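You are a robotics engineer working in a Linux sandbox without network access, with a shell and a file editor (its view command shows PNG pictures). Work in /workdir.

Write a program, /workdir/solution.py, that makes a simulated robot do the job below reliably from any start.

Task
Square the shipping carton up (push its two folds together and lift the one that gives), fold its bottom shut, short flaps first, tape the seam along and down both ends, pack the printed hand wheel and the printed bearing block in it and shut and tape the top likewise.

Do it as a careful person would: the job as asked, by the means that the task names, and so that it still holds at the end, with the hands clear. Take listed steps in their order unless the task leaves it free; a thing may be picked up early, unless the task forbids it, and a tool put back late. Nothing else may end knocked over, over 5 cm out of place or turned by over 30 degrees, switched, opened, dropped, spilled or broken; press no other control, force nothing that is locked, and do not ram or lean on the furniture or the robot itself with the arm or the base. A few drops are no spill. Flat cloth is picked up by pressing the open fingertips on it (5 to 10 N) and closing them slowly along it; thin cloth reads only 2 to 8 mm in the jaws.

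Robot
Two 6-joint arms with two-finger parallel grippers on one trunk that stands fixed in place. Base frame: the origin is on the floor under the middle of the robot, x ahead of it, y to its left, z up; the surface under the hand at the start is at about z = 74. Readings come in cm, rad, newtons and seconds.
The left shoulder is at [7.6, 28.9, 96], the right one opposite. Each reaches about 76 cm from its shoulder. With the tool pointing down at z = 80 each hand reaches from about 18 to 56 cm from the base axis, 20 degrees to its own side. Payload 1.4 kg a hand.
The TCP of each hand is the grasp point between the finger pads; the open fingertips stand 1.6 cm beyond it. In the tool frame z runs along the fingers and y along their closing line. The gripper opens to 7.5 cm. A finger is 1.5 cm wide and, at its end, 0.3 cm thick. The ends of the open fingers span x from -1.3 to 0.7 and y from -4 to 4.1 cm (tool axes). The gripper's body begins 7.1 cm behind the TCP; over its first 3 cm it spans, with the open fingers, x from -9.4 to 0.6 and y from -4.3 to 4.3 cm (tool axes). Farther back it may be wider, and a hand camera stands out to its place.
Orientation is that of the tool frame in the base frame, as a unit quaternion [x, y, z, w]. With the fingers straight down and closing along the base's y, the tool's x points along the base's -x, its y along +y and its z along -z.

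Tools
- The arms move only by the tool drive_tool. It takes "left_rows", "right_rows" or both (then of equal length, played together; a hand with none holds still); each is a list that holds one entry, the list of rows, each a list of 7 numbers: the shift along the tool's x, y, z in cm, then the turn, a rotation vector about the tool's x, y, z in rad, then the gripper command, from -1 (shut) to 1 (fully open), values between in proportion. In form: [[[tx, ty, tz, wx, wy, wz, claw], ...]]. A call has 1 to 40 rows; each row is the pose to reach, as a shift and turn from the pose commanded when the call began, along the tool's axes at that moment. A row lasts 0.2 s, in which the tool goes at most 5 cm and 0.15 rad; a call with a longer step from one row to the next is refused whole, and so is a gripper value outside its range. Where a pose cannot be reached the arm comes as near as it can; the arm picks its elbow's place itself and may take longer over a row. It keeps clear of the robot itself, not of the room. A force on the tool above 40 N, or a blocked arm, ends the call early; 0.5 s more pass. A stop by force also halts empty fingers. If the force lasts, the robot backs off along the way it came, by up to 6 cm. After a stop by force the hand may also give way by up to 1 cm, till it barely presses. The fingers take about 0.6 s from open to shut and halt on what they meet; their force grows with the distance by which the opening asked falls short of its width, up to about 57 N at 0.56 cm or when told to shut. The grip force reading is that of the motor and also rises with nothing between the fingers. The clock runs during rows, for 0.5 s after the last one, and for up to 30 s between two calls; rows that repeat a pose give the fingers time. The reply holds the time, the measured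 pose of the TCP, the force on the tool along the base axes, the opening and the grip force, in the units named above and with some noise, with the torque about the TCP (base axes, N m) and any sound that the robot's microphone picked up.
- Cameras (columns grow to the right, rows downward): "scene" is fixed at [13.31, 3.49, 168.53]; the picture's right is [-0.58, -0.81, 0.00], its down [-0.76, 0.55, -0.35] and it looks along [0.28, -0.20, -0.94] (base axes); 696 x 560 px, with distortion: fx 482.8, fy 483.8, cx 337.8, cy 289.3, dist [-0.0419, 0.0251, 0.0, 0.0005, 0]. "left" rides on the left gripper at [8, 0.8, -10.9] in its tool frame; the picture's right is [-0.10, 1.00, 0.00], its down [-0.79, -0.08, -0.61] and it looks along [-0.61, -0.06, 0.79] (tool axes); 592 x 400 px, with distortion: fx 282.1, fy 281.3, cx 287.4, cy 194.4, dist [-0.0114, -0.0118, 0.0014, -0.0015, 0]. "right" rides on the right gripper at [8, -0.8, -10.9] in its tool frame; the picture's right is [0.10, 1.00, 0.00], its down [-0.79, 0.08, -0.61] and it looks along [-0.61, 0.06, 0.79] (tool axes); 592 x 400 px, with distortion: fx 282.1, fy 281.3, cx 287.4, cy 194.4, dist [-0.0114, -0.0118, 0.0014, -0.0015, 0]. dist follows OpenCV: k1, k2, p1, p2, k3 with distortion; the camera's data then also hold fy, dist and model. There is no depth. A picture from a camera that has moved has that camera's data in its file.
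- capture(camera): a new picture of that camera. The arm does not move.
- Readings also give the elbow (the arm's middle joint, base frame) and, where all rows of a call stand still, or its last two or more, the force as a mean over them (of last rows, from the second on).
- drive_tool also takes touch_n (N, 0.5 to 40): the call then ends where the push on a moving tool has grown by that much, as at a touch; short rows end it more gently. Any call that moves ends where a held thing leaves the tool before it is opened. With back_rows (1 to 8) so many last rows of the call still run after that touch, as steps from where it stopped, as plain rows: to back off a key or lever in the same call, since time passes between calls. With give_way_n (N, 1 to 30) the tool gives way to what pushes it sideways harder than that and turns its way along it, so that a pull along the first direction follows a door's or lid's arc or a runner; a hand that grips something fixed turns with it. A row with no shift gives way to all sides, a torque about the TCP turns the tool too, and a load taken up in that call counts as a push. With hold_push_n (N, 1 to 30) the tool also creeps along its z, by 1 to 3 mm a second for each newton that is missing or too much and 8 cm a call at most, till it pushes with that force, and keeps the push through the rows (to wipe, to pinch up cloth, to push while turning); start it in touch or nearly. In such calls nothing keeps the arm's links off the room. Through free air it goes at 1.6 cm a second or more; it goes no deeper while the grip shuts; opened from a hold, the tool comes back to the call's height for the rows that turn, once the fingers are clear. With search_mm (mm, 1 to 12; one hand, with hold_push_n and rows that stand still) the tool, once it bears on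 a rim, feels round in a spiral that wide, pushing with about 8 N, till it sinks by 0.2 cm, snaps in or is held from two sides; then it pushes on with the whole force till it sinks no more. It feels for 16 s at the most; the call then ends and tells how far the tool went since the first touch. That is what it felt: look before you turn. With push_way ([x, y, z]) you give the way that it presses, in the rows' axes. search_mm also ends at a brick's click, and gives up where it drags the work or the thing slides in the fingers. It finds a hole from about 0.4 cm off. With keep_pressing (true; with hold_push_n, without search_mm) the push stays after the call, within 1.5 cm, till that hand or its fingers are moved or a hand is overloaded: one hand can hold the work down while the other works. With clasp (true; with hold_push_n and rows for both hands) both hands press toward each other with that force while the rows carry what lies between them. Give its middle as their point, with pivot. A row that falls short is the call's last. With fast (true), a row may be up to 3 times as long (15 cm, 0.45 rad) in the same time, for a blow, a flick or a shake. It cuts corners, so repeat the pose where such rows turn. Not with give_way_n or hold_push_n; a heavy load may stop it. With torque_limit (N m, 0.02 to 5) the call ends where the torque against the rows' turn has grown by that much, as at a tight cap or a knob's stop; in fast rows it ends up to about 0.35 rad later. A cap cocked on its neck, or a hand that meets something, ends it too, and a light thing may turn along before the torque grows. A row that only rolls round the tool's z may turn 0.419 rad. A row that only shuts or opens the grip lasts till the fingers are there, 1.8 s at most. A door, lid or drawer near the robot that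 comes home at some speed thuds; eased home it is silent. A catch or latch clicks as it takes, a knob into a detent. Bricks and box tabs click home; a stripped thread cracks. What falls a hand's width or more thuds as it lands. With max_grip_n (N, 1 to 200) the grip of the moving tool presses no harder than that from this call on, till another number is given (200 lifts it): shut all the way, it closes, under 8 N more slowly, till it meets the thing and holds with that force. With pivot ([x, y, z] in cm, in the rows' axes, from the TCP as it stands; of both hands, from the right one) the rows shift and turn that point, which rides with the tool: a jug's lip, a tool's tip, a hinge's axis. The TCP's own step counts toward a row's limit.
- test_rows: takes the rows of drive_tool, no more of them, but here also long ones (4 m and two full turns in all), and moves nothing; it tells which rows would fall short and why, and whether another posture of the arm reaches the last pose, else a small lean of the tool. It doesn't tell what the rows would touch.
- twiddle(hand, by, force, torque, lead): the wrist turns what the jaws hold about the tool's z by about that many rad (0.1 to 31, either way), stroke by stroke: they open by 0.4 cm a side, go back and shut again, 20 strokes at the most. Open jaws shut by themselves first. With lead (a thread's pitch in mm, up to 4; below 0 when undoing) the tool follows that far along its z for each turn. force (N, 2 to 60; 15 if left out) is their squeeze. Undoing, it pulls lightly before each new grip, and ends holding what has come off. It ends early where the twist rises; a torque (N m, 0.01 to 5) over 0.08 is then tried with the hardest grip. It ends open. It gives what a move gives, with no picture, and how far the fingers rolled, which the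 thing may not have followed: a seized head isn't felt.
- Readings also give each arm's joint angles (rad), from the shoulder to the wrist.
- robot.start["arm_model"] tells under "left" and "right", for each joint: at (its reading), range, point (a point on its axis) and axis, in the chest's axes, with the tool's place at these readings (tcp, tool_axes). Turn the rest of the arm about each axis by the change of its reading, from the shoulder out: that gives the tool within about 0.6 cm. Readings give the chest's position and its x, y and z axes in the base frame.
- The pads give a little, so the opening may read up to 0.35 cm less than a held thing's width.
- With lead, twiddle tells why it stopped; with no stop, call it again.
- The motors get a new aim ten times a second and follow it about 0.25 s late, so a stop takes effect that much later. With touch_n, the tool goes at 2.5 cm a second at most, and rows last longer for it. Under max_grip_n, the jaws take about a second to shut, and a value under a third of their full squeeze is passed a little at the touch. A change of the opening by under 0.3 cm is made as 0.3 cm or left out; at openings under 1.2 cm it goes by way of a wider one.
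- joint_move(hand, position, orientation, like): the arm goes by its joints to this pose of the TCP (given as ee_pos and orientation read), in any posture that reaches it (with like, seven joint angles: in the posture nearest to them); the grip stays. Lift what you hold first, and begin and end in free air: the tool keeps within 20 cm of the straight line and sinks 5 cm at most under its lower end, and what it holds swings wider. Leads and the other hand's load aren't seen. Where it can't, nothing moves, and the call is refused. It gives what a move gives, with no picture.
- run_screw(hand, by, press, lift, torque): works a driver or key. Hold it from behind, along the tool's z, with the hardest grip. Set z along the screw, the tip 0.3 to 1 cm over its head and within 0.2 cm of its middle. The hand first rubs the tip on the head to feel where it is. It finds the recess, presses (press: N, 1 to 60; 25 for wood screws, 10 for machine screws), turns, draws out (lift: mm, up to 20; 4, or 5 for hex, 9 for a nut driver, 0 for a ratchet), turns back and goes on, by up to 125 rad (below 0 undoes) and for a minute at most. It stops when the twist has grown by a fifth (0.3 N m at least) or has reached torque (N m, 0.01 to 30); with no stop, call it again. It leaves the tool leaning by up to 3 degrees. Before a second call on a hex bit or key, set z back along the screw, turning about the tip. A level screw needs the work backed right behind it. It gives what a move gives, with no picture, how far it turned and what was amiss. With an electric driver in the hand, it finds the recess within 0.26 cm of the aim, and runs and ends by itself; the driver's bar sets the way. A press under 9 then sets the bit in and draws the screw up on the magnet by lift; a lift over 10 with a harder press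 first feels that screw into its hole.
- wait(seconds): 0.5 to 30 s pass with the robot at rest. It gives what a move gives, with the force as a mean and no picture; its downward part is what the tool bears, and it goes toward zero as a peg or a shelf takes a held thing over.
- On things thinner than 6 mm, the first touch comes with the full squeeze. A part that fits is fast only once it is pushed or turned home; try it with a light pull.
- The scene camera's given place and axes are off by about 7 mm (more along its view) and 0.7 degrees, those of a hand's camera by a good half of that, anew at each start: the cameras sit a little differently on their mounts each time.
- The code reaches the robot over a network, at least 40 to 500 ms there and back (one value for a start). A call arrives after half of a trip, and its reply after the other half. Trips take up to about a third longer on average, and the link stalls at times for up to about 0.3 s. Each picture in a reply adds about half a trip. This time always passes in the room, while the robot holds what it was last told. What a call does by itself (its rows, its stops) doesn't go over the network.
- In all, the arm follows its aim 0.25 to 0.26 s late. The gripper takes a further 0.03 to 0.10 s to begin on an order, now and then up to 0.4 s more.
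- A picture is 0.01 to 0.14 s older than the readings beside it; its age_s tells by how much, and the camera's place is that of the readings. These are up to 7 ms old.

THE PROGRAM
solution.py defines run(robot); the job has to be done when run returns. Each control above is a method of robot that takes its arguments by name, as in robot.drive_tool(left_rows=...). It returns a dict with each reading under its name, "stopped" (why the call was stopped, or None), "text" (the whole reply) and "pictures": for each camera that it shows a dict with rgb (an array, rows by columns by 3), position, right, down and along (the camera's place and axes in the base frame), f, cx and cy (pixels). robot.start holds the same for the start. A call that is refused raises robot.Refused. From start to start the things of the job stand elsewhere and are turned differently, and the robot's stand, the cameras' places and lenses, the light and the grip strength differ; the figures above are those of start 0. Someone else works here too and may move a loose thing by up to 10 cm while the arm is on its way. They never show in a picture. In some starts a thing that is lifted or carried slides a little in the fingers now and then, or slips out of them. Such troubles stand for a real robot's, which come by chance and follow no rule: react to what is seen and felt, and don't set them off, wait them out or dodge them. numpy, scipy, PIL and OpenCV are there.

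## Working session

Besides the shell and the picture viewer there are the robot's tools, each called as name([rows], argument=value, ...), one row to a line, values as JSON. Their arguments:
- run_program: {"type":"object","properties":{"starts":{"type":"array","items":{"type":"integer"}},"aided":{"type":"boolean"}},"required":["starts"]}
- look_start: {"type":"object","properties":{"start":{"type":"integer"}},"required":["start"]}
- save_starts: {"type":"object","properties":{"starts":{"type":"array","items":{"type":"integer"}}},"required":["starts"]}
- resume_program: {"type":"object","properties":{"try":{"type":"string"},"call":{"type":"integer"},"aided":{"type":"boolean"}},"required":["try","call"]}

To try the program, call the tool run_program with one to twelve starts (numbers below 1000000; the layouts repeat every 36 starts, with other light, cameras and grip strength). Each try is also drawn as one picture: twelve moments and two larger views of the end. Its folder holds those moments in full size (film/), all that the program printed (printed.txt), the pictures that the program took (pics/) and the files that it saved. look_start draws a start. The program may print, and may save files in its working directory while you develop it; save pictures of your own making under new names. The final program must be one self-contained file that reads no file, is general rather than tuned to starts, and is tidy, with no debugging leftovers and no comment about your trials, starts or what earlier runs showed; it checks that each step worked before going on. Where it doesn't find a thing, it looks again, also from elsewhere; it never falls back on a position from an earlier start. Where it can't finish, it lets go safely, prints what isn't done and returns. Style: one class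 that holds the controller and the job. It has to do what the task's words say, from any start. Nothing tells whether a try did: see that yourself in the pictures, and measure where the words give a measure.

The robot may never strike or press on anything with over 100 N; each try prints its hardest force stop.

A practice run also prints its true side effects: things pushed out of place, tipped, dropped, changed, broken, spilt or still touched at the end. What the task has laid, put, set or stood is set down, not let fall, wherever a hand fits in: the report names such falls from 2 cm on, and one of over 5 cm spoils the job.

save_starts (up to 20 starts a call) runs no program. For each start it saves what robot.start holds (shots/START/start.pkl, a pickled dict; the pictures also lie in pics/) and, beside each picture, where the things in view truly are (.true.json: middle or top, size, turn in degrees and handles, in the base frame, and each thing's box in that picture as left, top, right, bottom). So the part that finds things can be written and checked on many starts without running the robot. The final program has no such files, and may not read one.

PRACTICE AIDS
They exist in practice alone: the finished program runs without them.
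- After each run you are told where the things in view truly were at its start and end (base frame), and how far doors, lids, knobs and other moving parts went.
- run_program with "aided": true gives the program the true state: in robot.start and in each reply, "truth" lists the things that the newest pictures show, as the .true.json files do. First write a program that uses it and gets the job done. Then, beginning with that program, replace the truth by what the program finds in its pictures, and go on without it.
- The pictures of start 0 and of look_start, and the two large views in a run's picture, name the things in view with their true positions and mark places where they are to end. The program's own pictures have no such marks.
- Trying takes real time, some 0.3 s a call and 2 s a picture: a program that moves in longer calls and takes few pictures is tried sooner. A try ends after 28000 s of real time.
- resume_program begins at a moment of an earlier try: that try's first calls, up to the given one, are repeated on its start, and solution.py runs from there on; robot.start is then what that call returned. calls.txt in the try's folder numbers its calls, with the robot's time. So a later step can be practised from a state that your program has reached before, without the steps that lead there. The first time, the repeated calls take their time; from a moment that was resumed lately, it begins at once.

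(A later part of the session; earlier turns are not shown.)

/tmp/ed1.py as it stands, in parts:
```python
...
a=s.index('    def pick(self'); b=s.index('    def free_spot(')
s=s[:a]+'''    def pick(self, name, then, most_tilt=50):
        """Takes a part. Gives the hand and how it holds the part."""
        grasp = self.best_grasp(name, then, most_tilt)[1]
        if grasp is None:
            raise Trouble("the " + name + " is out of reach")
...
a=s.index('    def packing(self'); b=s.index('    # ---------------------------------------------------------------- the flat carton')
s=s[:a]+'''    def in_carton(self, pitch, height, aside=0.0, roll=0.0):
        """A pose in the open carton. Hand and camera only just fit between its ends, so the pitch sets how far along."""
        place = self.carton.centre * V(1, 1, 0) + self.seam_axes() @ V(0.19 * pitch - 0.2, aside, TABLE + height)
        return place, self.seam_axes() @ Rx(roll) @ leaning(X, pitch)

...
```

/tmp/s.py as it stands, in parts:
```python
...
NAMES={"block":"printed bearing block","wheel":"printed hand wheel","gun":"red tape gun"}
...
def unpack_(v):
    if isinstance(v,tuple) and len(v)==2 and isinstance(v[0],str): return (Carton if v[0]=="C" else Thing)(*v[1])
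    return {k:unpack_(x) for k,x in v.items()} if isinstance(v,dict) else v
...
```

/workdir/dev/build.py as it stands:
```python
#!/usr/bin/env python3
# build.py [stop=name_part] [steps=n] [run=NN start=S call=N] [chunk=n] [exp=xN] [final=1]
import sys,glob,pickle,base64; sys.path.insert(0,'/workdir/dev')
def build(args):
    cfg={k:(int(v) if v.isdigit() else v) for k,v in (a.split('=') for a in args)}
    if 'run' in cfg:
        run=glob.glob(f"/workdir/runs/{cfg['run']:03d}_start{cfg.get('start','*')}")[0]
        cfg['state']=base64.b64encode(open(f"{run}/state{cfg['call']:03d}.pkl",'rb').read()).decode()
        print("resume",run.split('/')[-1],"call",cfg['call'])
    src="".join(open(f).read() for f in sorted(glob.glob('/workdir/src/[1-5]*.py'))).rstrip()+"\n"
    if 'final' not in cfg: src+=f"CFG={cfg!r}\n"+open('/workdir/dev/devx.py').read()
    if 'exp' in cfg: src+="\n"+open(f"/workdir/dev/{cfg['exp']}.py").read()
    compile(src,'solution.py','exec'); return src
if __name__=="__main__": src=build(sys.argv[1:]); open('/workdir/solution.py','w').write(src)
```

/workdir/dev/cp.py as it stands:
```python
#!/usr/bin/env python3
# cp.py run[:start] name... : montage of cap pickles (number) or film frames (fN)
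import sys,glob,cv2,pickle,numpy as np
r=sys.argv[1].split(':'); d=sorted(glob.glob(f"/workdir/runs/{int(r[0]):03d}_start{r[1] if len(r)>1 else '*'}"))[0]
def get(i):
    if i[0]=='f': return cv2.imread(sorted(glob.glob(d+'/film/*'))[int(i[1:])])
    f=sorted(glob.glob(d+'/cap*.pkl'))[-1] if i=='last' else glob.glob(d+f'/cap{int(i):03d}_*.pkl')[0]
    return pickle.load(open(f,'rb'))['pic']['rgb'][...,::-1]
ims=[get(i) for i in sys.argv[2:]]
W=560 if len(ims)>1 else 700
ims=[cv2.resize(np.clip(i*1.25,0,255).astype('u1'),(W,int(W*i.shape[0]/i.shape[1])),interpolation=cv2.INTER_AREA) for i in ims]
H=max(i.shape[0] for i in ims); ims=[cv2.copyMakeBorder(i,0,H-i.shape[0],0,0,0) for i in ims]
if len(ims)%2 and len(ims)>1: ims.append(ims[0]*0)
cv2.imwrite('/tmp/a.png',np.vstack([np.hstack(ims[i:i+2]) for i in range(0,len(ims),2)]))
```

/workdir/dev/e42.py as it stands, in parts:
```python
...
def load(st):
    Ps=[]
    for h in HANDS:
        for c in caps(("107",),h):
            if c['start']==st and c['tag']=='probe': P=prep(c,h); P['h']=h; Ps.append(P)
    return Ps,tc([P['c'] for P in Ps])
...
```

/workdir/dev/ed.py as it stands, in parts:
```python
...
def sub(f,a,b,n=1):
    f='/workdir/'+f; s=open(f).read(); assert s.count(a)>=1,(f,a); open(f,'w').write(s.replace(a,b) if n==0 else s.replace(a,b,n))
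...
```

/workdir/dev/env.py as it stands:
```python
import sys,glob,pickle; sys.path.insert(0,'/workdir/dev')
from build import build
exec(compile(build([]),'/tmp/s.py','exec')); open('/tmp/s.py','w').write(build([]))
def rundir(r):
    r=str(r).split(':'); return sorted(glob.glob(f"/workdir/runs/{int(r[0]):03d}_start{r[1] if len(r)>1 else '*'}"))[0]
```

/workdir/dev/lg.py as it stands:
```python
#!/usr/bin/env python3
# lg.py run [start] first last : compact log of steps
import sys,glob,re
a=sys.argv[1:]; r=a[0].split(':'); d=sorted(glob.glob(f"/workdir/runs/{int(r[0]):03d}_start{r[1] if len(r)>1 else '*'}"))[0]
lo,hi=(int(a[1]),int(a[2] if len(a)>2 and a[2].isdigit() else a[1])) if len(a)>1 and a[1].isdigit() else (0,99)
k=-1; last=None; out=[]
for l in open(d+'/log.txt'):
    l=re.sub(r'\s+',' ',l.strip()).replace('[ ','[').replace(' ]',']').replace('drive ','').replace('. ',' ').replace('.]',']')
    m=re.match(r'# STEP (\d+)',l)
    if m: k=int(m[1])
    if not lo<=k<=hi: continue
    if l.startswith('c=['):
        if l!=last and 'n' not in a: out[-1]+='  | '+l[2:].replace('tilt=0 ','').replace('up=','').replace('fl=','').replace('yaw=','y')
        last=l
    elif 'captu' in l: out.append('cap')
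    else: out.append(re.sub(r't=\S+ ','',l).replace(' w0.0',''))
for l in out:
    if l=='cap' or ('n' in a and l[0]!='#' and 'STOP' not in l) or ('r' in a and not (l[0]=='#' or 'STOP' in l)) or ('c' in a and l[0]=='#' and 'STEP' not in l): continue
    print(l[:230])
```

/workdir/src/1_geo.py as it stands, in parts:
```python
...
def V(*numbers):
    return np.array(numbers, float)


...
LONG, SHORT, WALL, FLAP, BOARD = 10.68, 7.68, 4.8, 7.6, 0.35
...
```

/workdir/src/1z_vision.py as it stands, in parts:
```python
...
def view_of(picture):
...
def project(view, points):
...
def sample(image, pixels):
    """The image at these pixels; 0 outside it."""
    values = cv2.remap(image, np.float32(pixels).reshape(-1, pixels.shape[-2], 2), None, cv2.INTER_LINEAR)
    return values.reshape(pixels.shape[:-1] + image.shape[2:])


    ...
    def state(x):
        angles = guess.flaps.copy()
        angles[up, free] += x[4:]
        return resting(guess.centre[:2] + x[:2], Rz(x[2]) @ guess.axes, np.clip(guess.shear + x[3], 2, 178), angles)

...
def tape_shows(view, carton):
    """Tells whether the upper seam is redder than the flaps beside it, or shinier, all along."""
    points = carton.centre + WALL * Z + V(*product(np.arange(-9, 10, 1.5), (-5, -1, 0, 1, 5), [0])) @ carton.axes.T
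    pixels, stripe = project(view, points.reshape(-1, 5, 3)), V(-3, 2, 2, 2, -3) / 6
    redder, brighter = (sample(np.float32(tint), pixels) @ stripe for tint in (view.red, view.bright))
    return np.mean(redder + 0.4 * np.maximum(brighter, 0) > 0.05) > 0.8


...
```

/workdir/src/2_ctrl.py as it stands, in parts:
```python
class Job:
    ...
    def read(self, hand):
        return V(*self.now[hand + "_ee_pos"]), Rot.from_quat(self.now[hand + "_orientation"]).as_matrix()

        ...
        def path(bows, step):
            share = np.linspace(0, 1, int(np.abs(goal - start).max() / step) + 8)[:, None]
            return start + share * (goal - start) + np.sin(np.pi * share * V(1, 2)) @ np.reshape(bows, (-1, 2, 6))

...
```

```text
truly, at the start (base frame, cm): shipping carton middle [49.6, -17.5, 74.2], turned -103.0 degrees; printed hand wheel middle [52.1, 9.9, 75.5], turned 8.0 degrees; shipping carton inside top [45.5, -16.5, 81.8], turned -103.0 degrees; printed bearing block middle [44.0, 3.8, 75.7], turned -54.0 degrees; shipping carton front bottom flap middle [41.2, -15.5, 74.2], turned to 0.0 degrees (shut 90.0, open 0.0); shipping carton left bottom flap middle [42.3, -12.6, 74.8], turned to 0.0 degrees (shut 90.0, open 0.0); shipping carton back bottom flap middle [37.8, -30.0, 75.1], turned to 0.0 degrees (shut 90.0, open 0.0); shipping carton left wall middle [50.3, -14.5, 74.8], turned to 2.0 degrees (shut 90.0, open 0.0); shipping carton back wall middle [46.2, -32.0, 75.1], turned to 178.0 degrees (shut 90.0, open 0.0); shipping carton left top flap middle [58.4, -16.5, 74.8], turned to 0.0 degrees (shut 90.0, open 0.0); shipping carton front top flap middle [58.0, -19.5, 74.2], turned to 0.0 degrees (shut 90.0, open 0.0); shipping carton back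 top flap middle [54.6, -34.1, 75.1], turned to 0.0 degrees (shut 90.0, open 0.0); red tape gun middle [48.8, -52.7, 76.9], turned 13.0 degrees
truly, at the end (base frame, cm): shipping carton middle [49.1, 8.5, 79.0], turned -12.0 degrees; printed hand wheel middle [42.7, -1.7, 76.2], turned 62.0 degrees; red tape gun middle [48.7, -53.0, 76.9], turned 12.0 degrees; stepper driver middle [46.5, -69.0, 75.1], turned 82.0 degrees; stepper driver middle [53.9, -69.0, 75.1], turned -5.0 degrees; stepper driver middle [42.7, -74.5, 75.1], turned -90.0 degrees; stepper driver middle [50.2, -74.5, 75.1], turned -98.0 degrees; stepper driver middle [57.7, -74.5, 75.1], turned 100.0 degrees; fan mount middle [39.2, -91.0, 74.7], turned -90.0 degrees; control unit middle [53.2, -91.0, 78.6], turned -90.0 degrees
truly, parts that move: shipping carton front bottom flap turns from 90 (shut) to 0 (open) degrees: 0 at the start, -1.1 to 90.5 on the way, 90 at the end; shipping carton left bottom flap turns from 90 (shut) to 0 (open) degrees: 0 at the start, -0.3 to 157.2 on the way, 89.7 at the end; shipping carton back bottom flap turns from 90 (shut) to 0 (open) degrees: 0 at the start, -7.3 to 90.6 on the way, 90 at the end; shipping carton left wall turns from 90 (shut) to 0 (open) degrees: 2 at the start, 2 to 135 on the way, 89.8 at the end; shipping carton back wall turns from 90 (shut) to 0 (open) degrees: 178 at the start, 45 to 178 on the way, 90.2 at the end; shipping carton left top flap turns from 90 (shut) to 0 (open) degrees: 0 at the start, -7.7 to 134.7 on the way, 94.8 at the end; shipping carton front top flap turns from 90 (shut) to 0 (open) degrees: 0 at the start, -0.1 to 90.7 on the way, 90.7 at the end; shipping carton back top flap turns from 90 (shut) to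 0 (open) degrees: 0 at the start, -1.2 to 90.6 on the way, 90.5 at the end
END None calls 460 t 1325 err [-0.2  0.4]
Done: the carton is packed and taped.

start 333: the program ran to its end; ended at 1298 s after 452 calls; force stops 0; side effects: none; picture: runs/122_start333/film.png
truly, at the start (base frame, cm): shipping carton middle [45.9, -10.9, 74.2], turned -86.0 degrees; printed hand wheel middle [35.6, 8.7, 75.5], turned 158.0 degrees; shipping carton inside top [41.7, -11.2, 81.8], turned -86.0 degrees; printed bearing block middle [46.3, 9.5, 75.7], turned 164.0 degrees; shipping carton back bottom flap middle [38.3, -26.4, 75.1], turned to 0.0 degrees (shut 90.0, open 0.0); shipping carton front bottom flap middle [37.2, -11.5, 74.2], turned to 0.0 degrees (shut 90.0, open 0.0); shipping carton left bottom flap middle [37.4, -8.4, 74.8], turned to 0.0 degrees (shut 90.0, open 0.0); shipping carton back wall middle [46.9, -25.8, 75.1], turned to 178.0 degrees (shut 90.0, open 0.0); shipping carton left wall middle [45.6, -7.9, 74.8], turned to 2.0 degrees (shut 90.0, open 0.0); shipping carton back top flap middle [55.5, -25.2, 75.1], turned to 0.0 degrees (shut 90.0, open 0.0); shipping carton front top flap middle [54.5, -10.2, 74.2], turned to 0.0 degrees (shut 90.0, open 0.0); shipping carton left top flap middle [53.9, -7.3, 74.8], turned to 0.0 degrees (shut 90.0, open 0.0); red tape gun middle [50.2, -45.8, 76.9], turned 2.0 degrees; carton leaflet middle [75.4, -8.4, 87.3], turned -94.0 degrees
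truly, at the end (base frame, cm): shipping carton middle [47.9, 10.4, 79.0], turned -17.0 degrees; printed hand wheel middle [40.6, 1.3, 76.2], turned -67.0 degrees; red tape gun middle [50.7, -45.2, 76.9], turned 1.0 degrees; stepper driver middle [46.5, -64.0, 75.1], turned 82.0 degrees; stepper driver middle [53.9, -64.0, 75.1], turned -5.0 degrees; stepper driver middle [42.7, -69.5, 75.1], turned -90.0 degrees; stepper driver middle [50.2, -69.5, 75.1], turned -98.0 degrees; stepper driver middle [57.7, -69.5, 75.1], turned 100.0 degrees; fan mount middle [39.2, -86.0, 74.7], turned -90.0 degrees; control unit middle [53.2, -86.0, 78.6], turned -90.0 degrees; shipping carton back wall middle [43.6, -4.4, 79.0], turned to 91.0 degrees (shut 90.0, open 0.0)
truly, parts that move: shipping carton back bottom flap turns from 90 (shut) to 0 (open) degrees: 0 at the start, -6.2 to 90.7 on the way, 90 at the end; shipping carton front bottom flap turns from 90 (shut) to 0 (open) degrees: 0 at the start, -0.4 to 90.7 on the way, 90.1 at the end; shipping carton left bottom flap turns from 90 (shut) to 0 (open) degrees: 0 at the start, 0 to 157.9 on the way, 90 at the end; shipping carton back wall turns from 90 (shut) to 0 (open) degrees: 178 at the start, 45 to 178 on the way, 91 at the end; shipping carton left wall turns from 90 (shut) to 0 (open) degrees: 2 at the start, 2 to 135 on the way, 89 at the end; shipping carton back top flap turns from 90 (shut) to 0 (open) degrees: 0 at the start, -0.8 to 90.5 on the way, 90.4 at the end; shipping carton front top flap turns from 90 (shut) to 0 (open) degrees: 0 at the start, -0.6 to 90.6 on the way, 90.6 at the end; shipping carton left top flap turns from 90 (shut) to 0 (open) degrees: 0 at the start, -7.3 to 153.9 on the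 way, 95.4 at the end
END None calls 452 t 1297 err [-0.1  0.3]
Done: the carton is packed and taped.
```

```bash
cd /workdir; grep -n "STEP\|SEEN" runs/122_start328/log.txt | tail -14 | cut -c1-150; ls runs/122_start328/cap*scene* | xargs -n1 basename | tail -22 | tr '\n' ' '; python3 dev/lg.py 122:325 1 1 | head -12 | cut -c1-160; grep PLAN runs/122_start325/log.txt
```

```text
341:  # SEEN c=[42.  -8.1 86.6] up=-t yaw=155 tilt=0 sh=87 fl=53 87 54 105|0 0 0 0 mis0.03 ERR [-0.5 -0.1] 1 sh-1
342:  # STEP 9 lay the gun ready call 156
362:  # SEEN c=[41.9 -8.2 86.6] up=-t yaw=156 tilt=0 sh=87 fl=54 87 53 105|0 0 0 0 mis0.04 ERR [-0.5 -0.1] 1 sh-1
363:  # STEP 10 tape the bottom call 165
590:  # SEEN c=[41.9 -8.2 86.6] up=-t yaw=155 tilt=0 sh=87 fl=93 87 91 105|0 0 0 0 mis0.11 ERR [-0.4 -0.1] 1 sh-1
591:  # STEP 11 tape the bottom call 250
816:  # SEEN c=[42.1 -8.4 86.6] up=-t yaw=155 tilt=0 sh=89 fl=93 87 93 105|0 0 0 0 mis0.10 ERR [-0.3 -0.1] 1 sh0
817:  # STEP 12 tape the bottom call 334
1042:  # SEEN c=[42.1 -8.5 86.6] up=-t yaw=156 tilt=0 sh=87 fl=88 87 93 105|0 0 0 0 mis0.10 ERR [-0.3 -0.1] 1 sh-2
1043:  # STEP 13 tape the bottom call 418
1268:  # SEEN c=[42.2 -8.3 86.6] up=-t yaw=155 tilt=0 sh=87 fl=95 87 92 105|0 0 0 0 mis0.10 ERR [-0.4 -0.1] 1 sh-2
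1269:  # STEP 14 tape the bottom call 502
1496:  # SEEN c=[42.2 -8.7 86.6] up=-t yaw=155 tilt=0 sh=87 fl=93 87 93 105|0 0 0 0 mis0.10 ERR [-0.4 -0.1] 1 sh-2
1497:  # STEP 15 tape the bottom call 587
cap098_scene.pkl cap100_scene.pkl cap107_scene.pkl cap109_scene.pkl cap120_scene.pkl cap122_scene.pkl cap127_scene.pkl cap130_scene.pkl cap137_scene.pkl cap139_scene.pkl cap156_scene.pkl cap165_scene.pkl cap173_scene.pkl cap250_scene.pkl cap257_scene.pkl cap334_scene.pkl cap341_scene.pkl cap418_scene.pkl cap425_scene.pkl cap502_scene.pkl cap509_scene.pkl cap587_scene.pkl # STEP 1 open the flat carton call 33
[34] r6 [29.9 -47.7 97.2] F[-0.4 0.3 1] w7.49  | [43.5 -23.5 74.6] +b y-9 sh=3 0 - 0 -0|- - 0 -0
[35] l15 [37.1 -0.5 82.8] F[0.5 -1.5 -0.3] w7.49  | [43.5 -23.7 74.6] +b y-9 tilt=1 sh=2 0 0 0 -0|0 0 - -0
# CLOSE block [38.9 -0.2 75.7] 20 [-0.2 -0.5 0]
[37] l6 [38.2 -0.5 76.7] F[-1 0.8 0.3] w7.49  | [43.5 -23.7 74.6] +b y-9 sh=2 0 0 0 -0|0 0 - -
[38] l5 [38.2 -0.5 76.7] F[-1.7 1.8 0]
[39] l5 [37.4 -0.7 82.4] F[-0.8 0.6 -0.7] w7.49  | [43.5 -23.7 74.6] +b y-9 tilt=1 sh=2 0 0 0 -0|0 0 - -0
# T1 open the flat carton @39: the fingers missed the block open_up>make_room>clear_away>store>pick
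# LOOSE
[40] wait t=84.8
[41] r7 [12.4 -52.5 98] F[-0.2 -2.6 -0.1] w7.49  | [43.5 -23.6 74.6] +b y-9 sh=3 0 0 0 -0|0 0 0 -0
# SEEN c=[43.2 -23.8 74.4] up=+b yaw=-9 tilsh=2 fl=0 0 0 0|0 0 0 0 mis0.02 ERR [-0.4 -0.2] 0 sh-1
  # PLAN edge 24.0 side 14.5 leaflet [ 58.  -14.9  74. ] -3 lens [-6.3 -0.1] slack [ 0.1  0.2 -0.2  1.2  2.   0.1] [-0.  -0.   0.1 -1.3 -1.  -0.5] st 42,-7,-25 40,-5,-16
```

```bash
cd /workdir && python3 dev/cp.py 122:328 165 250 && cp /tmp/a.png /tmp/b.png && python3 - <<'EOF'
import pickle,cv2,numpy as np
ims=[]
for r,n in (('122_start328','250_scene'),('122_start325','036_left')):
    im=pickle.load(open(f'/workdir/runs/{r}/cap{n}.pkl','rb'))['pic']['rgb'][...,::-1]
    ims.append(cv2.resize(im,(int(im.shape[1]*560/im.shape[0]),560)))
cv2.imwrite('/tmp/a.png',np.hstack(ims))
EOF
```

```text
(no output)
```

View /tmp/a.png

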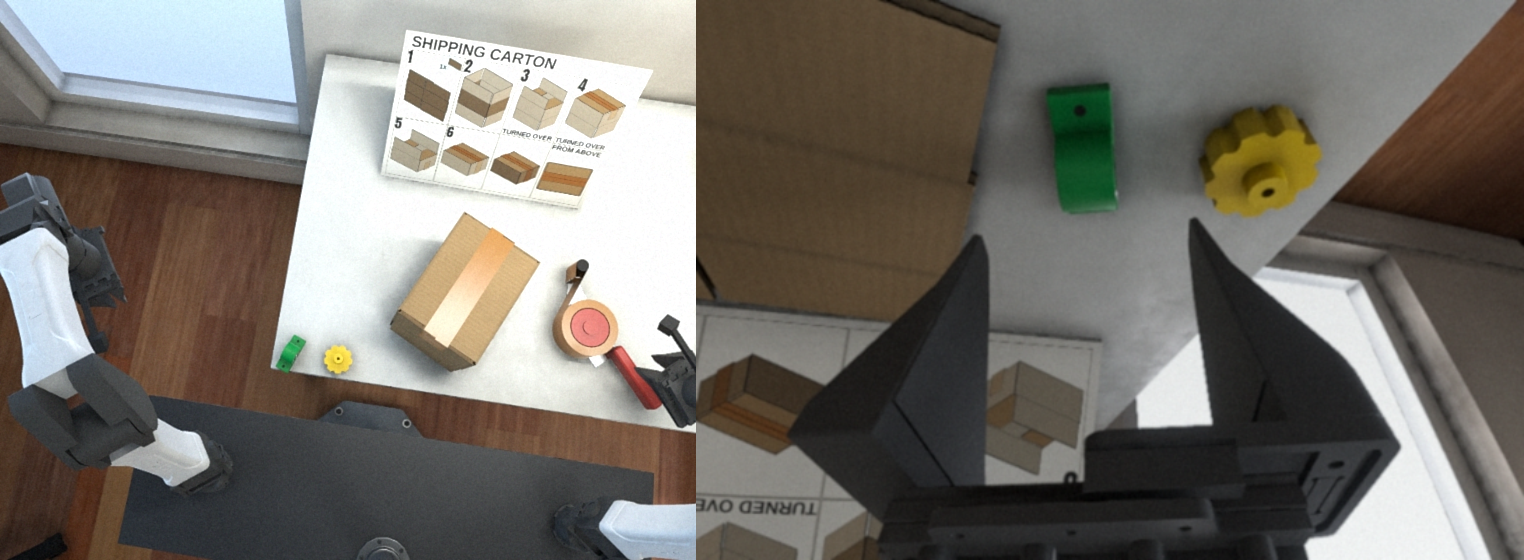

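```bash
cd /workdir && cat > dev/e70.py <<'EOF'
exec(open('/workdir/dev/env.py').read())
import os
for f in sorted(glob.glob('/workdir/runs/122_start325/cap0[3-5]*.pkl')):
    c=pickle.load(open(f,'rb')); b=c['truth'].get(NAMES['block']); print(f[-16:],b and (b['centre'],b['yaw'],b['tilt']))
rows=[]
for d in sorted(glob.glob('/workdir/runs/1[0-2]*_start*')):
    if not os.path.exists(d+'/log.txt'): continue
    L=open(d+'/log.txt').read()
    steps=[(m[2],int(m[3])) for m in re.finditer(r'# STEP (\d+) (.*) call (\d+)',L)]
    sts=sorted(int(re.search(r'state(\d+)',s)[1]) for s in glob.glob(d+'/state*.pkl'))
    for name,call in steps:
        if not name.startswith('tape the'): continue
        nxt=[s for s in sts if s>call and os.path.exists(d+f'/cap{s:03d}_scene.pkl')][:1]
        for kind,n in [('before',call)]+[('after',s) for s in nxt]:
            if not os.path.exists(d+f'/cap{n:03d}_scene.pkl'): continue
            st=unpack_(pickle.load(open(d+f'/state{n:03d}.pkl','rb'))); cap=pickle.load(open(d+f'/cap{n:03d}_scene.pkl','rb'))
            v=view_of(cap['pic']); v=v._replace(lens=v.lens+st['lens_error']); carton=st['carton']
            points = carton.centre + WALL * Z + V(*product(np.arange(-9, 10, 1.5), (-5, -1, 0, 1, 5), [0])) @ carton.axes.T
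            pixels, stripe = project(v, points.reshape(-1, 5, 3)), V(-3, 2, 2, 2, -3) / 6
            r,y,b=(sample(np.float32(t), pixels) @ stripe for t in (v.red,v.yellow,v.bright))
            up=int(carton.axes[2,2]>0)
            rows.append((os.path.basename(d),kind,n,np.nanmin(cap['flaps'][up,::2]),carton.flaps[up,::2].min(),r,y,b))
pickle.dump(rows,open('/tmp/t.pkl','wb')); print(len(rows))
EOF
python3 dev/e70.py
```

```text
cap030_scene.pkl ([39.1, 0.3, 75.7], 19.0, 0)
cap033_right.pkl ([39.1, 0.3, 75.7], 19.0, 0)
/cap036_left.pkl ([39.1, 0.3, 75.7], 19.0, 0)
cap042_scene.pkl ([33.6, 2.2, 75.7], 25.0, 0)
cap044_scene.pkl ([33.6, 2.2, 75.7], 25.0, 0)
/cap046_left.pkl ([33.6, 2.2, 75.7], 25.0, 0)
/cap055_left.pkl ([33.6, 2.2, 75.7], 25.0, 0)
393
```

```bash
cd /workdir && python3 - <<'EOF'
import pickle,numpy as np
np.set_printoptions(precision=2,suppress=True,linewidth=200)
rows=pickle.load(open('/tmp/t.pkl','rb'))
old=lambda r,y,b: np.sort(r+0.4*np.maximum(b,0))[2]
new=lambda r,y,b: np.sort(np.maximum(r,0)+0.4*np.maximum(b,0))[2]
new2=lambda r,y,b: np.sort(np.maximum(r+0.4*np.maximum(b,0),0.4*b))[2]
for shut in (1,0):
    R=[x for x in rows if (x[3]>85)==shut]; print('shut',shut,len(R))
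    for f in (old,new,new2): print(np.percentile([f(*x[5:]) for x in R],[0,1,2,5,10,50,90,95,98,99,100]))
for x in rows:
    if (x[3]>85 and min(old(*x[5:]),new(*x[5:]))<0.07) or (x[3]<=85 and new(*x[5:])>0.04): print(x[:3],np.array(x[3:5]),np.array([f(*x[5:]) for f in (old,new,new2)]))
x=[x for x in rows if x[0]=='122_start328' and x[2]==250][0]; print(np.array(x[5:]))
EOF
```

```text
shut 1 201
[-0.01 -0.   -0.    0.    0.01  0.12  0.2   0.21  0.22  0.22  0.23]
[0.   0.   0.   0.01 0.09 0.12 0.2  0.21 0.22 0.22 0.23]
[-0.01 -0.   -0.    0.01  0.09  0.12  0.2   0.21  0.22  0.22  0.23]
shut 0 192
[-0.41 -0.21 -0.18 -0.15 -0.12 -0.01  0.11  0.21  0.24  0.25  0.25]
[0.   0.   0.   0.   0.   0.   0.11 0.21 0.25 0.25 0.32]
[-0.35 -0.21 -0.18 -0.15 -0.12 -0.01  0.11  0.21  0.25  0.25  0.32]
('100_start146', 'before', 133) [53.3  53.96] [0.13 0.15 0.15]
('100_start146', 'before', 335) [53.2  53.16] [0.23 0.24 0.24]
('104_start118', 'before', 130) [53.3  54.31] [0.13 0.13 0.13]
('104_start118', 'before', 375) [53.3 53.2] [0.21 0.21 0.21]
('106_start118', 'before', 137) [53.3  50.82] [0.13 0.13 0.13]
('106_start124', 'after', 694) [90.5 90. ] [0.01 0.01 0.01]
('106_start124', 'before', 694) [90.5 90. ] [0.01 0.01 0.01]
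('106_start126', 'after', 290) [90.4  87.88] [-0.  0. -0.]
('106_start126', 'before', 299) [90.4  86.23] [-0.01  0.   -0.01]
('106_start126', 'after', 436) [90.4  89.43] [0. 0. 0.]
('106_start126', 'before', 442) [90.3 86. ] [0. 0. 0.]
('106_start126', 'after', 590) [90.3  87.57] [0. 0. 0.]
('106_start126', 'before', 590) [90.3  87.57] [0. 0. 0.]
('106_start126', 'after', 734) [90.3  87.42] [-0.  0. -0.]
('106_start126', 'before', 740) [90.3  87.23] [0. 0. 0.]
('106_start126', 'after', 893) [90.3  87.42] [-0.  0. -0.]
('106_start126', 'before', 902) [90.3  87.66] [-0.  0. -0.]
('110_start118', 'before', 167) [53.3  53.93] [0.14 0.14 0.14]
('110_start118', 'before', 356) [53.2  53.52] [0.23 0.24 0.24]
('111_start138', 'before', 145) [53.3  53.14] [0.19 0.21 0.21]
('111_start138', 'after', 149) [53.3  52.88] [0.21 0.22 0.22]
('111_start138', 'before', 149) [53.3  52.88] [0.21 0.22 0.22]
('111_start138', 'after', 153) [53.3  52.54] [0.21 0.21 0.21]
('111_start138', 'before', 153) [53.3  52.54] [0.21 0.21 0.21]
('111_start138', 'before', 342) [53.2  52.72] [0.12 0.12 0.12]
('112_start146', 'before', 349) [53.1  52.57] [0.21 0.24 0.24]
('114_start195', 'before', 152) [53.3  53.96] [0.25 0.25 0.25]
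('114_start195', 'before', 355) [53.3  51.45] [0.25 0.25 0.25]
('121_start318', 'before', 156) [53.3  47.81] [0.25 0.31 0.31]
('121_start318', 'before', 346) [53.3  46.32] [0.25 0.32 0.32]
('122_start325', 'before', 173) [53.3  51.32] [0.2  0.22 0.22]
('122_start325', 'before', 392) [53.1  52.78] [0.2 0.2 0.2]
('122_start328', 'after', 250) [90.5  91.25] [-0.    0.09  0.09]
('122_start328', 'before', 250) [90.5  91.25] [-0.    0.09  0.09]
('122_start328', 'after', 334) [90.5  92.76] [0.   0.09 0.09]
('122_start328', 'before', 334) [90.5  92.76] [0.   0.09 0.09]
('122_start328', 'after', 418) [90.5  88.11] [0.   0.09 0.09]
('122_start328', 'before', 418) [90.5  88.11] [0.   0.09 0.09]
('122_start328', 'after', 502) [90.6  91.79] [0.   0.09 0.09]
('122_start328', 'before', 502) [90.6  91.79] [0.   0.09 0.09]
('122_start328', 'after', 587) [90.6  92.55] [0.01 0.09 0.09]
('122_start328', 'before', 587) [90.6  92.55] [0.01 0.09 0.09]
[[ 0.12  0.11  0.1   0.07  0.04  0.02 -0.02 -0.06 -0.1  -0.13 -0.13 -0.15 -0.15]
 [ 0.16  0.12  0.07  0.03 -0.02 -0.07 -0.11 -0.13 -0.15 -0.17 -0.18 -0.2  -0.18]
 [-0.04 -0.02  0.    0.04  0.11  0.16  0.21  0.25  0.31  0.33  0.33  0.37  0.36]]
```

```bash
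cd /workdir && python3 - <<'EOF'
import pickle,numpy as np
np.set_printoptions(precision=3,suppress=True,linewidth=200)
rows=pickle.load(open('/tmp/t.pkl','rb'))
new=lambda r,y,b: np.sort(np.abs(r)+0.4*np.maximum(b,0))[2]
R=[x for x in rows if x[3]>85]
print(np.sort([new(*x[5:]) for x in R])[:24]); print(np.sort([x[4] for x in R])[:12])
print([(x[:3],round(x[4])) for x in R if x[4]<80])
print([(x[:3],x[3],round(x[4])) for x in rows if x[3]<85 and x[4]>65])
EOF
```

```text
[0.003 0.003 0.004 0.004 0.004 0.004 0.004 0.004 0.004 0.005 0.012 0.012 0.087 0.089 0.089 0.09  0.09  0.09  0.09  0.092 0.092 0.092 0.095 0.095]
[42.158 42.971 57.981 60.297 62.58  70.794 71.488 73.223 73.885 75.435 75.435 76.237]
[(('100_start101', 'after', 441), 80), (('100_start101', 'before', 441), 80), (('100_start101', 'after', 457), 78), (('100_start101', 'before', 457), 78), (('100_start101', 'after', 473), 75), (('100_start101', 'before', 473), 75), (('100_start179', 'after', 232), 58), (('100_start179', 'after', 450), 78), (('104_start118', 'after', 474), 43), (('110_start118', 'after', 449), 42), (('110_start126', 'after', 429), 76), (('112_start146', 'after', 236), 77), (('114_start108', 'after', 243), 60), (('114_start108', 'after', 439), 78), (('114_start179', 'after', 241), 79), (('114_start179', 'after', 435), 78), (('114_start195', 'after', 445), 71), (('114_start197', 'after', 249), 63), (('114_start197', 'after', 450), 77), (('121_start318', 'after', 241), 77), (('121_start318', 'after', 432), 74), (('122_start325', 'after', 261), 73), (('122_start325', 'after', 479), 71)]
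[(('111_start137', 'after', 360), np.float64(53.3), 86), (('111_start137', 'before', 360), np.float64(53.3), 86), (('121_start313', 'after', 185), np.float64(53.4), 93), (('121_start313', 'before', 185), np.float64(53.4), 93)]
```

```bash
cd /workdir && python3 - <<'EOF'
import sys; sys.path.insert(0,'dev')
from ed import *
sub('src/1z_vision.py','is redder than the flaps beside it, or shinier, all along.','differs from the flaps beside it all along: redder, or whitened by a sheen.')
sub('src/1z_vision.py','np.mean(redder + 0.4 * np.maximum(brighter, 0) > 0.05) > 0.8','np.mean(np.abs(redder) + 0.4 * np.maximum(brighter, 0) > 0.045) > 0.8')
EOF
python3 dev/tidy.py; grep -n -A3 "def tape_shows" src/1z_vision.py; sed -n 215,520p src/4_steps.py
```

```text
181:def tape_shows(view, carton):
182-    """Tells whether the upper seam differs from the flaps beside it all along: redder, or whitened by a sheen."""
183-    points = carton.centre + WALL * Z + V(*product(np.arange(-9, 10, 1.5), (-5, -1, 0, 1, 5), [0])) @ carton.axes.T
184-    pixels, stripe = project(view, points.reshape(-1, 5, 3)), V(-3, 2, 2, 2, -3) / 6
            for merit, x, y, yaw in sorted(options, reverse=True):
                if merit > best[0]:
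                    stand(x, y, yaw)
                    ease = min(self.flap_press()[0], self.anchor_press()[0])
                    stand(x, y, yaw - 5)
                    ease = min(ease, self.fold_way("left", True)[0] + 0.5) if merit + 2 * ease - 2 > best[0] else ease
                    best = top_rated(best, (merit + 2 * ease - 2, (V(x, y, 0), yaw)))
            self.stands[top] = best[1]
        self.carton, self.things, self.load["right"] = found, things, None

    def work_room(self):
        """The outlines that the standing carton takes until the parts are packed."""
        (stand, yaw), place = self.stands[False], self.square_place()
        states = [(place, 90, 45), (place, 90, 90), (place, 61, 140), (self.pack_place(), 0, 90)]
        states += [(place + f * (stand - place), 90 + f * wrap(yaw - 90, 180), 90) for f in (0.25, 0.5, 0.75, 1)]
        return [panels(resting(at, Rz(turn) @ BOTTOM_UP, shear, (0, 0, 0, 0))) for at, turn, shear in states]

    def flat_way(self):
        """Places and yaws through which the flat carton slides to where it can be squared."""
        gun = thing_balls("gun", self.things["gun"])
        start, yaw = self.carton.centre, azimuth(self.carton.axes[:, 2])

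        def gun_room(place, turn):
            R = Rz(turn) @ self.fold_grip("right", 0)
            tip = place * V(1, 1, 0) - (LONG + SHORT + 1.5) * heading(turn + 90) + TABLE * Z
            middles, radii = arm_balls("right", inverse("right", (tip - R @ TIP, R))[0], 0)
            return (np.linalg.norm(middles[:, None] - gun[:, :3], axis=-1) - gun[:, 3] - radii[:, None]).min()
        end = V(min(max(45.5, self.edge + 12), self.foot(V(-30, 0)).min() - 14), min(self.side - 30, -17), start[2])
        while gun_room(end, 0) < 2 and end[1] < self.side - 22.5:
            end[1] += 0.5
        near = abs(yaw) < 7 and -1.5 < start[0] - end[0] < 3.5 and -2 < start[1] - end[1] < 4
        if near and start[1] < self.side - 21.5 and gun_room(start, yaw) > min(0.5, gun_room(end, 0) - 1):
            return [(start, yaw)]
        best = (-99, None)
        for bulge in product((0, -3, -6, -9), (0, 3, 6)):
            way = [(start + f * (end - start) + sin(180 * f) * V(*bulge, 0), (1 - f) * yaw)
                   for f in np.linspace(0, 1, 9)]
            room = 2.0
            for place, turn in way[1:-1]:
                box = (place + 2.5 * Z, Rz(turn), V(12.4, 18.3, 3))
                corners = place + V(*product((-12.4, 12.4), (-18.3, 18.3), [0])) @ Rz(turn).T
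                room = min(room, (box_distance(gun[:, :3], box) - gun[:, 3]).min(), place[0] - self.edge - 9,
                           (self.foot(corners[:, 1]) - corners[:, 0]).min())
            best = top_rated(best, (room - 0.1 * np.linalg.norm(bulge), way))
        return best[1]

    def make_room(self, way):
        outlines = [panels(resting(place, Rz(yaw) @ LYING, 2, (0, 0, 0, 0))) for place, yaw in way]
        place, yaw = way[-1]
        hand = place + np.array(list(product((-2, 3), (18, 23), [0]))) @ Rz(yaw).T
        self.clear_away(outlines + [hand] + self.work_room())

    def slide_along(self, way):
        """Presses on the flat carton with both hands and slides it through places and yaws."""
        yaw = way[0][1]
        spot = heading(90 - np.clip(yaw / 2, -45, 45)) * (12 if abs(yaw) > 45 else 15)

        def presses(hand, back, tilt):
            tips = np.array([(place + Rz(turn) @ (SIDE[hand] * spot - back * X)) * V(1, 1, 0) for place, turn in way])
            drags = [unit(b - a + 1e-6) for a, b in zip(tips, tips[1:])]
            stops = [(tips[0], 4, 0 * Z), (tips[0], 0.5, 0 * Z), (tips[0], -0.3, -4 * Z),
                     *[(tip + 0.5 * drag, -0.3, 2 * drag - 4 * Z) for tip, drag in zip(tips[1:], drags)],
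                     (tips[-1], 0.3, 0 * Z), (tips[-1], 4, 0 * Z)]
            foot = V(6, 30 * SIDE[hand], 0)
            poses = [(*touching(hand, tip + (TABLE + 0.9 + height) * Z, leaning(unit(tip - foot), tilt), force), 0)
                     for tip, height, force in stops]
            return self.ease(hand, poses, 0) - back / 30 - tilt / 300, poses
        choices = list(product((0, 4) if abs(yaw) < 45 else (0,), (15, 28, 40)))
        ways = {hand: top_rated(presses(hand, *choice) for choice in choices)[1] for hand in HANDS}
        self.travel({hand: ways[hand][0] for hand in HANDS})
        self.check_carton()
        self.follow({hand: ways[hand][1:-2] for hand in HANDS}, speed=1.2, hold=2)
        self.follow({hand: ways[hand][-2:] for hand in HANDS}, speed=1.2, hold=0)
        self.carton = resting(way[-1][0], LYING, self.carton.shear, self.carton.flaps)

    @staticmethod
    def fold_grip(hand, yaw, tilt=35):
        """The tool's axes for pushing on a fold of the lying carton."""
        return Rz(yaw) @ Rx(-SIDE[hand] * tilt) @ Ry(-15 * (hand == "right")) @ DOWN

    def at_fold(self, hand, place, force=(0, 0, 0), tilt=35):
        """The command that puts the shut fingertips at a place beside the lying carton."""
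        return (*touching(hand, place, self.fold_grip(hand, azimuth(self.carton.axes[:, 2]), tilt), force), 0)

    def set_on_table(self, hand, place):
        """Lowers the fingertips to a place on the table. Gives the place at which the hand feels it."""
        if not self.touch(hand, self.at_fold(hand, place - 1.5 * Z), 2.8):
            raise Trouble("the " + hand + " hand does not find the table")
        return self.tip(hand)

    def open_up(self):
        way = self.flat_way()
        self.make_room(way)
        if len(way) > 1:
            self.slide_along(way)
        else:
            self.crease_height = 0.3 + (self.crease_height + self.open_flat(self.crease_height) - 0.3) % 1.1

    def open_flat(self, height):
        """Pushes the two folds together, lifts the right one and carries it over the top. The right fingertips have
        to meet the fold at the height of its crease: gives how much higher to try next."""
        left, middle = self.carton.axes[:, 0], self.carton.centre * V(1, 1, 0) + TABLE * Z
        places = {hand: middle + SIDE[hand] * (LONG + SHORT + 1.6) * left for hand in HANDS}
        self.travel({hand: self.at_fold(hand, places[hand] + 4.5 * Z) for hand in HANDS})
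        self.check_carton()
        corner, fold = (self.set_on_table(hand, places[hand]) for hand in HANDS)
        fold, start = fold + height * Z, fold
        self.follow({"left": [self.at_fold("left", corner, -3 * Z)], "right": [self.at_fold("right", fold + 0.3 * Z)]})
        for way in np.arange(0.35, 7.5, 0.35):
            self.follow({"right": [self.at_fold("right", fold + way * left)]}, hold=2)
            met = way > 1 and V(*self.now["right_wrist_force"]) @ left < -4
            if met:
                break
            fold[2] += np.clip(start[2] + height - self.tip("right")[2], -0.3, 0.3) * 0.6
        fold, span = self.tip("right"), np.linalg.norm(self.tip("left") - self.tip("right"))

        def arc(angle, force, out=0):
            place = fold + 2 * SHORT * left + (2 * SHORT + out) * (Z * sin(angle) - left * cos(angle))
            return self.at_fold("right", place, force * unit(corner - place))
        if met:
            stops = ((0, 5), (7, 8), (10, 14), (10, 19), (20, 17), (34, 12))
            self.follow({"right": [arc(*stop) for stop in stops],
                         "left": [self.at_fold("left", corner, -3 * Z - 0.6 * force * left) for _, force in stops]},
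                        speed=0.5, hold=2)
        stiff = met and np.linalg.norm(self.tip("left") - self.tip("right")) > span - 1.6
        if not met:
            way = [self.at_fold("right", fold + 4 * Z)]
        elif stiff:
            self.follow({"right": [arc(20, 8)], "left": [self.at_fold("left", corner, -2 * Z)]}, speed=1, hold=0)
            way = [arc(3, 3), arc(2, 0, 2), arc(15, 0, 3)]
        else:
            self.follow({"right": [arc(45, 6), arc(65, 2), arc(85, 2, -0.8), arc(107, 2, -1.2)],
                         "left": [self.at_fold("left", corner, -2 * Z, tilt) for tilt in (35, 40, 48, 52)]}, speed=1)
            self.wait(25)
            way = [arc(85, 0, -0.8), arc(65, 0), arc(52, 0), arc(47, 0, 4)]
            self.carton = resting(corner - left * (LONG + 4.4), self.carton.axes, 55, self.carton.flaps)
        self.follow({"right": way}, speed=1, hold=0)
        self.follow({"left": [self.shifted("left", 2 * left + 4 * Z)]}, hold=0)
        return 0.15 if stiff else -0.1 if met else -0.23

    def stand_up(self):
        """Takes the lying carton by the uppermost flap of its near end and stands it on its far end."""
        carton, options = self.carton, []
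        taped = carton.axes[0, 2] < 0
        away = carton.axes[:, 2] * (-1 if taped else 1)
        if taped:
            end, deep, tall, back = self.pack_place(), 2 * LONG, 2 * WALL - 0.4, 0
        else:
            end, deep, tall = self.square_place(), 2 * SHORT * sin(carton.shear), FLAP + 2 * WALL
            back = SHORT * cos(carton.shear)
        yaw = azimuth(away)
        for hand, aside, steep, flat in product(
                HANDS[::-1], (0,) if taped else (0, 2.5, -2.5), (80, 74), (10, 16, 22, 30)):
            def hold(share, tipped, pitch, lift=0.0, width=0.0, out=0.0):
                R = Rz(yaw * (1 - share)) @ Ry(min(pitch, steep)) @ frame(X, SIDE[hand] * Y)
                swing = deep * sin(min(tipped, flat - 10)) * away
                hinge = ((1 - share) * (first + swing) + share * last) * V(1, 1, 0)
                height = TABLE + BOARD / 2 + deep * cos(tipped) + tall * sin(tipped) + lift
                return hinge + height * Z - (4.9 + out) * R[:, 2], R, width
            first = carton.centre + Rz(yaw) @ V(0.4 * taped - WALL, aside - back, 0)
            last = end + V(deep / 2, aside - back, 0)
            sink = 0.4 - 4.9 * sin(flat)
            way = [hold(0, 0, flat + 14, sink + 3, 7, 5.5), hold(0, 0, flat + 7, sink - 1.8, 7, 5.5),
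                   hold(0, 0, flat, sink, 7), hold(0, 0, flat, sink, 2.5), hold(0, flat - 10, flat),
                   hold(0.1, flat - 2, flat), hold(0.35, 36, 40, 0.5), hold(0.55, 52, 55, 1),
                   hold(0.75, 70, 72, 1.5), hold(1, 90, 80, 2.5), hold(1, 90, 80, 1.6)]
            leave = [hold(1, 90, 76, 0, 4.5, 3), hold(1, 90, 66, 0, 4.5, 5.5), hold(1, 90, 59, 2.3, 2.5, 7.7)]
            options.append((self.ease(hand, way + leave, 4.5) - flat / 100 - abs(aside) / 100, hand, way, leave))
        _, hand, way, leave = top_rated(options)
        self.give_room(hand)
        self.travel({hand: way[0]})
        self.check_carton()
        self.follow({hand: way[1:4]}, speed=1.5, hold=0)
        self.follow({hand: way[4:5]}, speed=1, hold=0, max_grip_n=30)
        self.pinch(hand)
        self.follow({hand: way[5:]}, speed=1.2, turn=0.08, hold=2)
        self.grip(4.5, hand)
        self.follow({hand: leave}, speed=1.5, hold=0)
        self.carton = resting(end, Ry(90) @ Rz(-yaw) @ carton.axes, carton.shear, carton.flaps)

    def pinch(self, *hands):
        if self.grip(0, *hands, force=30) < 0.12:
            self.grip(5, *hands)
            self.follow({hand: [self.above(self.aim(hand))] for hand in hands}, hold=0)
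            raise Trouble("the fingers missed the flap")

    # ---------------------------------------------------------------- the standing carton

    def long_axis(self, near=0):
        return near + wrap(azimuth(self.carton.axes[:, 0]) - near, 180)

    def rim(self):
        """The middle of the carton's upper end, level with the hinges of the long flaps."""
        return self.carton.centre + WALL * Z

    def top_is_up(self):
        return self.carton.axes[2, 2] > 0.5

    def flap(self, inward):
        """The angle of the upper flap that folds this way."""
        wall = np.argmax(np.array([Y, -X, -Y, X]) @ self.carton.axes.T @ inward)
        return self.carton.flaps[int(self.top_is_up()), wall]

    def set_flaps(self, long, angle):
        flaps = self.carton.flaps.copy()
        flaps[int(self.top_is_up()), 1 - long::2] = angle
        self.carton = self.carton._replace(flaps=flaps)

    def stands_at(self, place, yaw, leeway=1.0):
        turned, off = abs(wrap(yaw - self.long_axis(), 180)), np.linalg.norm((place - self.rim())[:2])
        return turned < 4.5 * leeway and off < 1.8 * leeway

    def turn(self, place, yaw):
        """Takes the standing carton by a long flap and sets it at this place, with its long axis along this yaw."""
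        start, options = self.rim(), []
        shift = (place - start) * V(1, 1, 0)
        least = wrap(yaw - self.long_axis(), 180)
        for twist, hand, wall, lean, tilt in product([least] + [least - np.sign(least) * 180] * int(abs(least) > 50),
                                                     HANDS[::-1], (1, -1), (1, -1), (25, 12, 38)):
            along = heading(self.long_axis())
            R = leaning(lean * along, tilt)
            bent = self.flap(wall * np.cross(along, Z))
            spot = wall * (SHORT - 3 * sin(bent)) * np.cross(Z, along) - 2 * lean * along + 6.2 * Z
            way = [(start + spot + 4.5 * Z - 2 * lean * along, R, 4.9), (start + spot, R, 4.9)]
            way += [(start + f * shift + Rz(f * twist) @ spot + min(1, 8 * f, 8 - 8 * f) * Z, Rz(f * twist) @ R, 0)
                    for f in np.linspace(0.1, 1, 10)]
            way.append((way[-1][0] + 4.2 * Z - Rz(twist) @ along * 2 * lean, way[-1][1], 4.9))
            cost = abs(twist) / 1000 + abs(tilt - 25) / 200 + max(abs(bent) - 10, 0) / 8
            options.append((self.ease(hand, way, 4.9) - cost, hand, way, twist))
        _, hand, way, twist = top_rated(options)
        self.give_room(hand)
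        self.travel({hand: way[0]})
        self.check_carton()
        self.follow({hand: way[1:2]}, speed=1.5)
        self.pinch(hand)
        self.follow({hand: way[2:-1]}, speed=1.5, turn=0.1, hold=2)
        self.grip(4.9, hand)
        self.follow({hand: way[-1:]}, speed=1.5, hold=0)
        self.carton = self.carton._replace(centre=self.carton.centre + shift, axes=Rz(twist) @ self.carton.axes)

    def twist(self):
        """Both hands take the short flaps, bend the walls past square for a time, and tuck the flaps in at square,
        with the pads of the outer fingers, which don't slip."""
        start, yaw, shear = self.rim(), self.long_axis(90), self.carton.shear
        shift = (self.square_place() - start) * V(1, 1, 0)
        over = 140 if shear < 95 else 70
        stops = [(0, shear, 4.5, 6), (0, shear, 0, 6),
                 *[(f, shear + f * (over - shear), 0.5, 0) for f in np.linspace(0, 1, 6)],
                 (1, (over + 92) / 2, 0.5, 0), (1, 92, 0, 0)]
        tucks = [(0, 5.7, 0, 0), (15, 5.7, 3, 12), (30, 5.7, 8, 16), (45, 5.6, 14, 18), (60, 5.5, 20, 19),
                 (80, 5.3, 24, 21), (100, 5.1, 25, 22), (70, 5.3, 20, 5), (40, 5.7, 12, 0), (10, 9.5, 5, 0)]

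        def grips(hand, tilt):
            poses, inward = [], -SIDE[hand] * Y
            for share, angle, lift, width in stops:
                turn = yaw + share * (90 - yaw) - 0.6 * max(angle - 92, 0)
                wall = heading(turn + angle - 180)
                hinge = start + share * shift + SIDE[hand] * LONG * heading(turn)
                poses.append((hinge + (5.8 + lift) * Z - (1 + lift / 2.5) * wall, leaning(wall, tilt), width))
            for angle, radius, bend, moment in tucks:
                place = start + shift - LONG * inward - 0.4 * Z + radius * (inward * sin(angle) + Z * cos(angle))
                R = Rx(-SIDE[hand] * bend) @ leaning(X, np.interp(angle, (20, 70), (tilt, 10)))
                force = (inward * cos(angle) - Z * sin(angle)) * moment / radius
                poses.append((*touching(hand, place, R, force, V(0, SIDE[hand] * 1.9, 1.6)), 3.8))
            return poses
        ways = self.best_pair({hand: [grips(hand, tilt) for tilt in (20, 10, 30, 40)] for hand in HANDS}, 4.5)
        self.travel({hand: ways[hand][0] for hand in HANDS})
        self.check_carton()
        self.follow({hand: ways[hand][1:2] for hand in HANDS}, speed=1.5)
        self.pinch(*HANDS)
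        self.follow({hand: ways[hand][2:8] for hand in HANDS}, speed=1.2, turn=0.1)
        for _ in range(2):
            self.wait(29 if shear < 70 else 8)
        self.follow({hand: ways[hand][8:10] for hand in HANDS}, speed=1.2, turn=0.1, hold=2)
        self.grip(3.8, *HANDS)
        self.carton = resting(start + shift, Rz(90) @ BOTTOM_UP, 90, (0, 0, 0, 0))
        self.follow({hand: ways[hand][10:14] for hand in HANDS}, speed=1, hold=0)
        self.jammed = self.tip("left")[1] - self.tip("right")[1] > 14.5
        if self.jammed:
            back = {hand: [way[9][:2], (way[9][0] + 4.5 * Z, way[9][1])] for hand, way in ways.items()}
            self.follow(back, speed=1, hold=0)
            raise Trouble("the short flaps don't fold")
        self.follow({hand: ways[hand][14:] for hand in HANDS}, speed=1, hold=0)
        self.set_flaps(0, 50)

    def spread(self):
        """Bends the long flaps outward from within, one with each hand: leaning in, they bar the short ones."""
        along = heading(self.long_axis(90))

        def pushes(hand, far, tilt):
            out, R = SIDE[hand] * far * np.cross(along, Z), leaning(-SIDE[hand] * along, tilt)
            stops, hinge = [(28, 11, 0), (28, 6, 0), (0, 5.6, 0)], self.rim() + (SHORT - 0.3) * out
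            return [(*touching(hand, hinge - 5.6 * sin(angle) * out + height * Z, R, force * out), 0)
                    for angle, height, force in stops + [(-10, 5.6, 3), (-20, 5.6, 4)] + stops[::-1]]
        ways = max((self.best_pair({hand: [pushes(hand, far, tilt) for tilt in (35, 45, 55)] for hand in HANDS}, 0)
                    for far in (1, -1)), key=lambda pair: min(self.ease(hand, pair[hand], 0) for hand in HANDS))
        self.travel({hand: ways[hand][0] for hand in HANDS})
        self.follow({hand: ways[hand][1:5] for hand in HANDS}, speed=1, hold=10)
        self.follow({hand: ways[hand][5:] for hand in HANDS}, speed=1.2, hold=0)
        self.jammed = False

    def inward(self, hand, long):
        """The way in which the flap on a hand's side folds."""
        return -SIDE[hand] * heading(self.long_axis(0) + 90 if long else self.long_axis(90))

    def fold_way(self, hand, long, fresh=HANDS):
```

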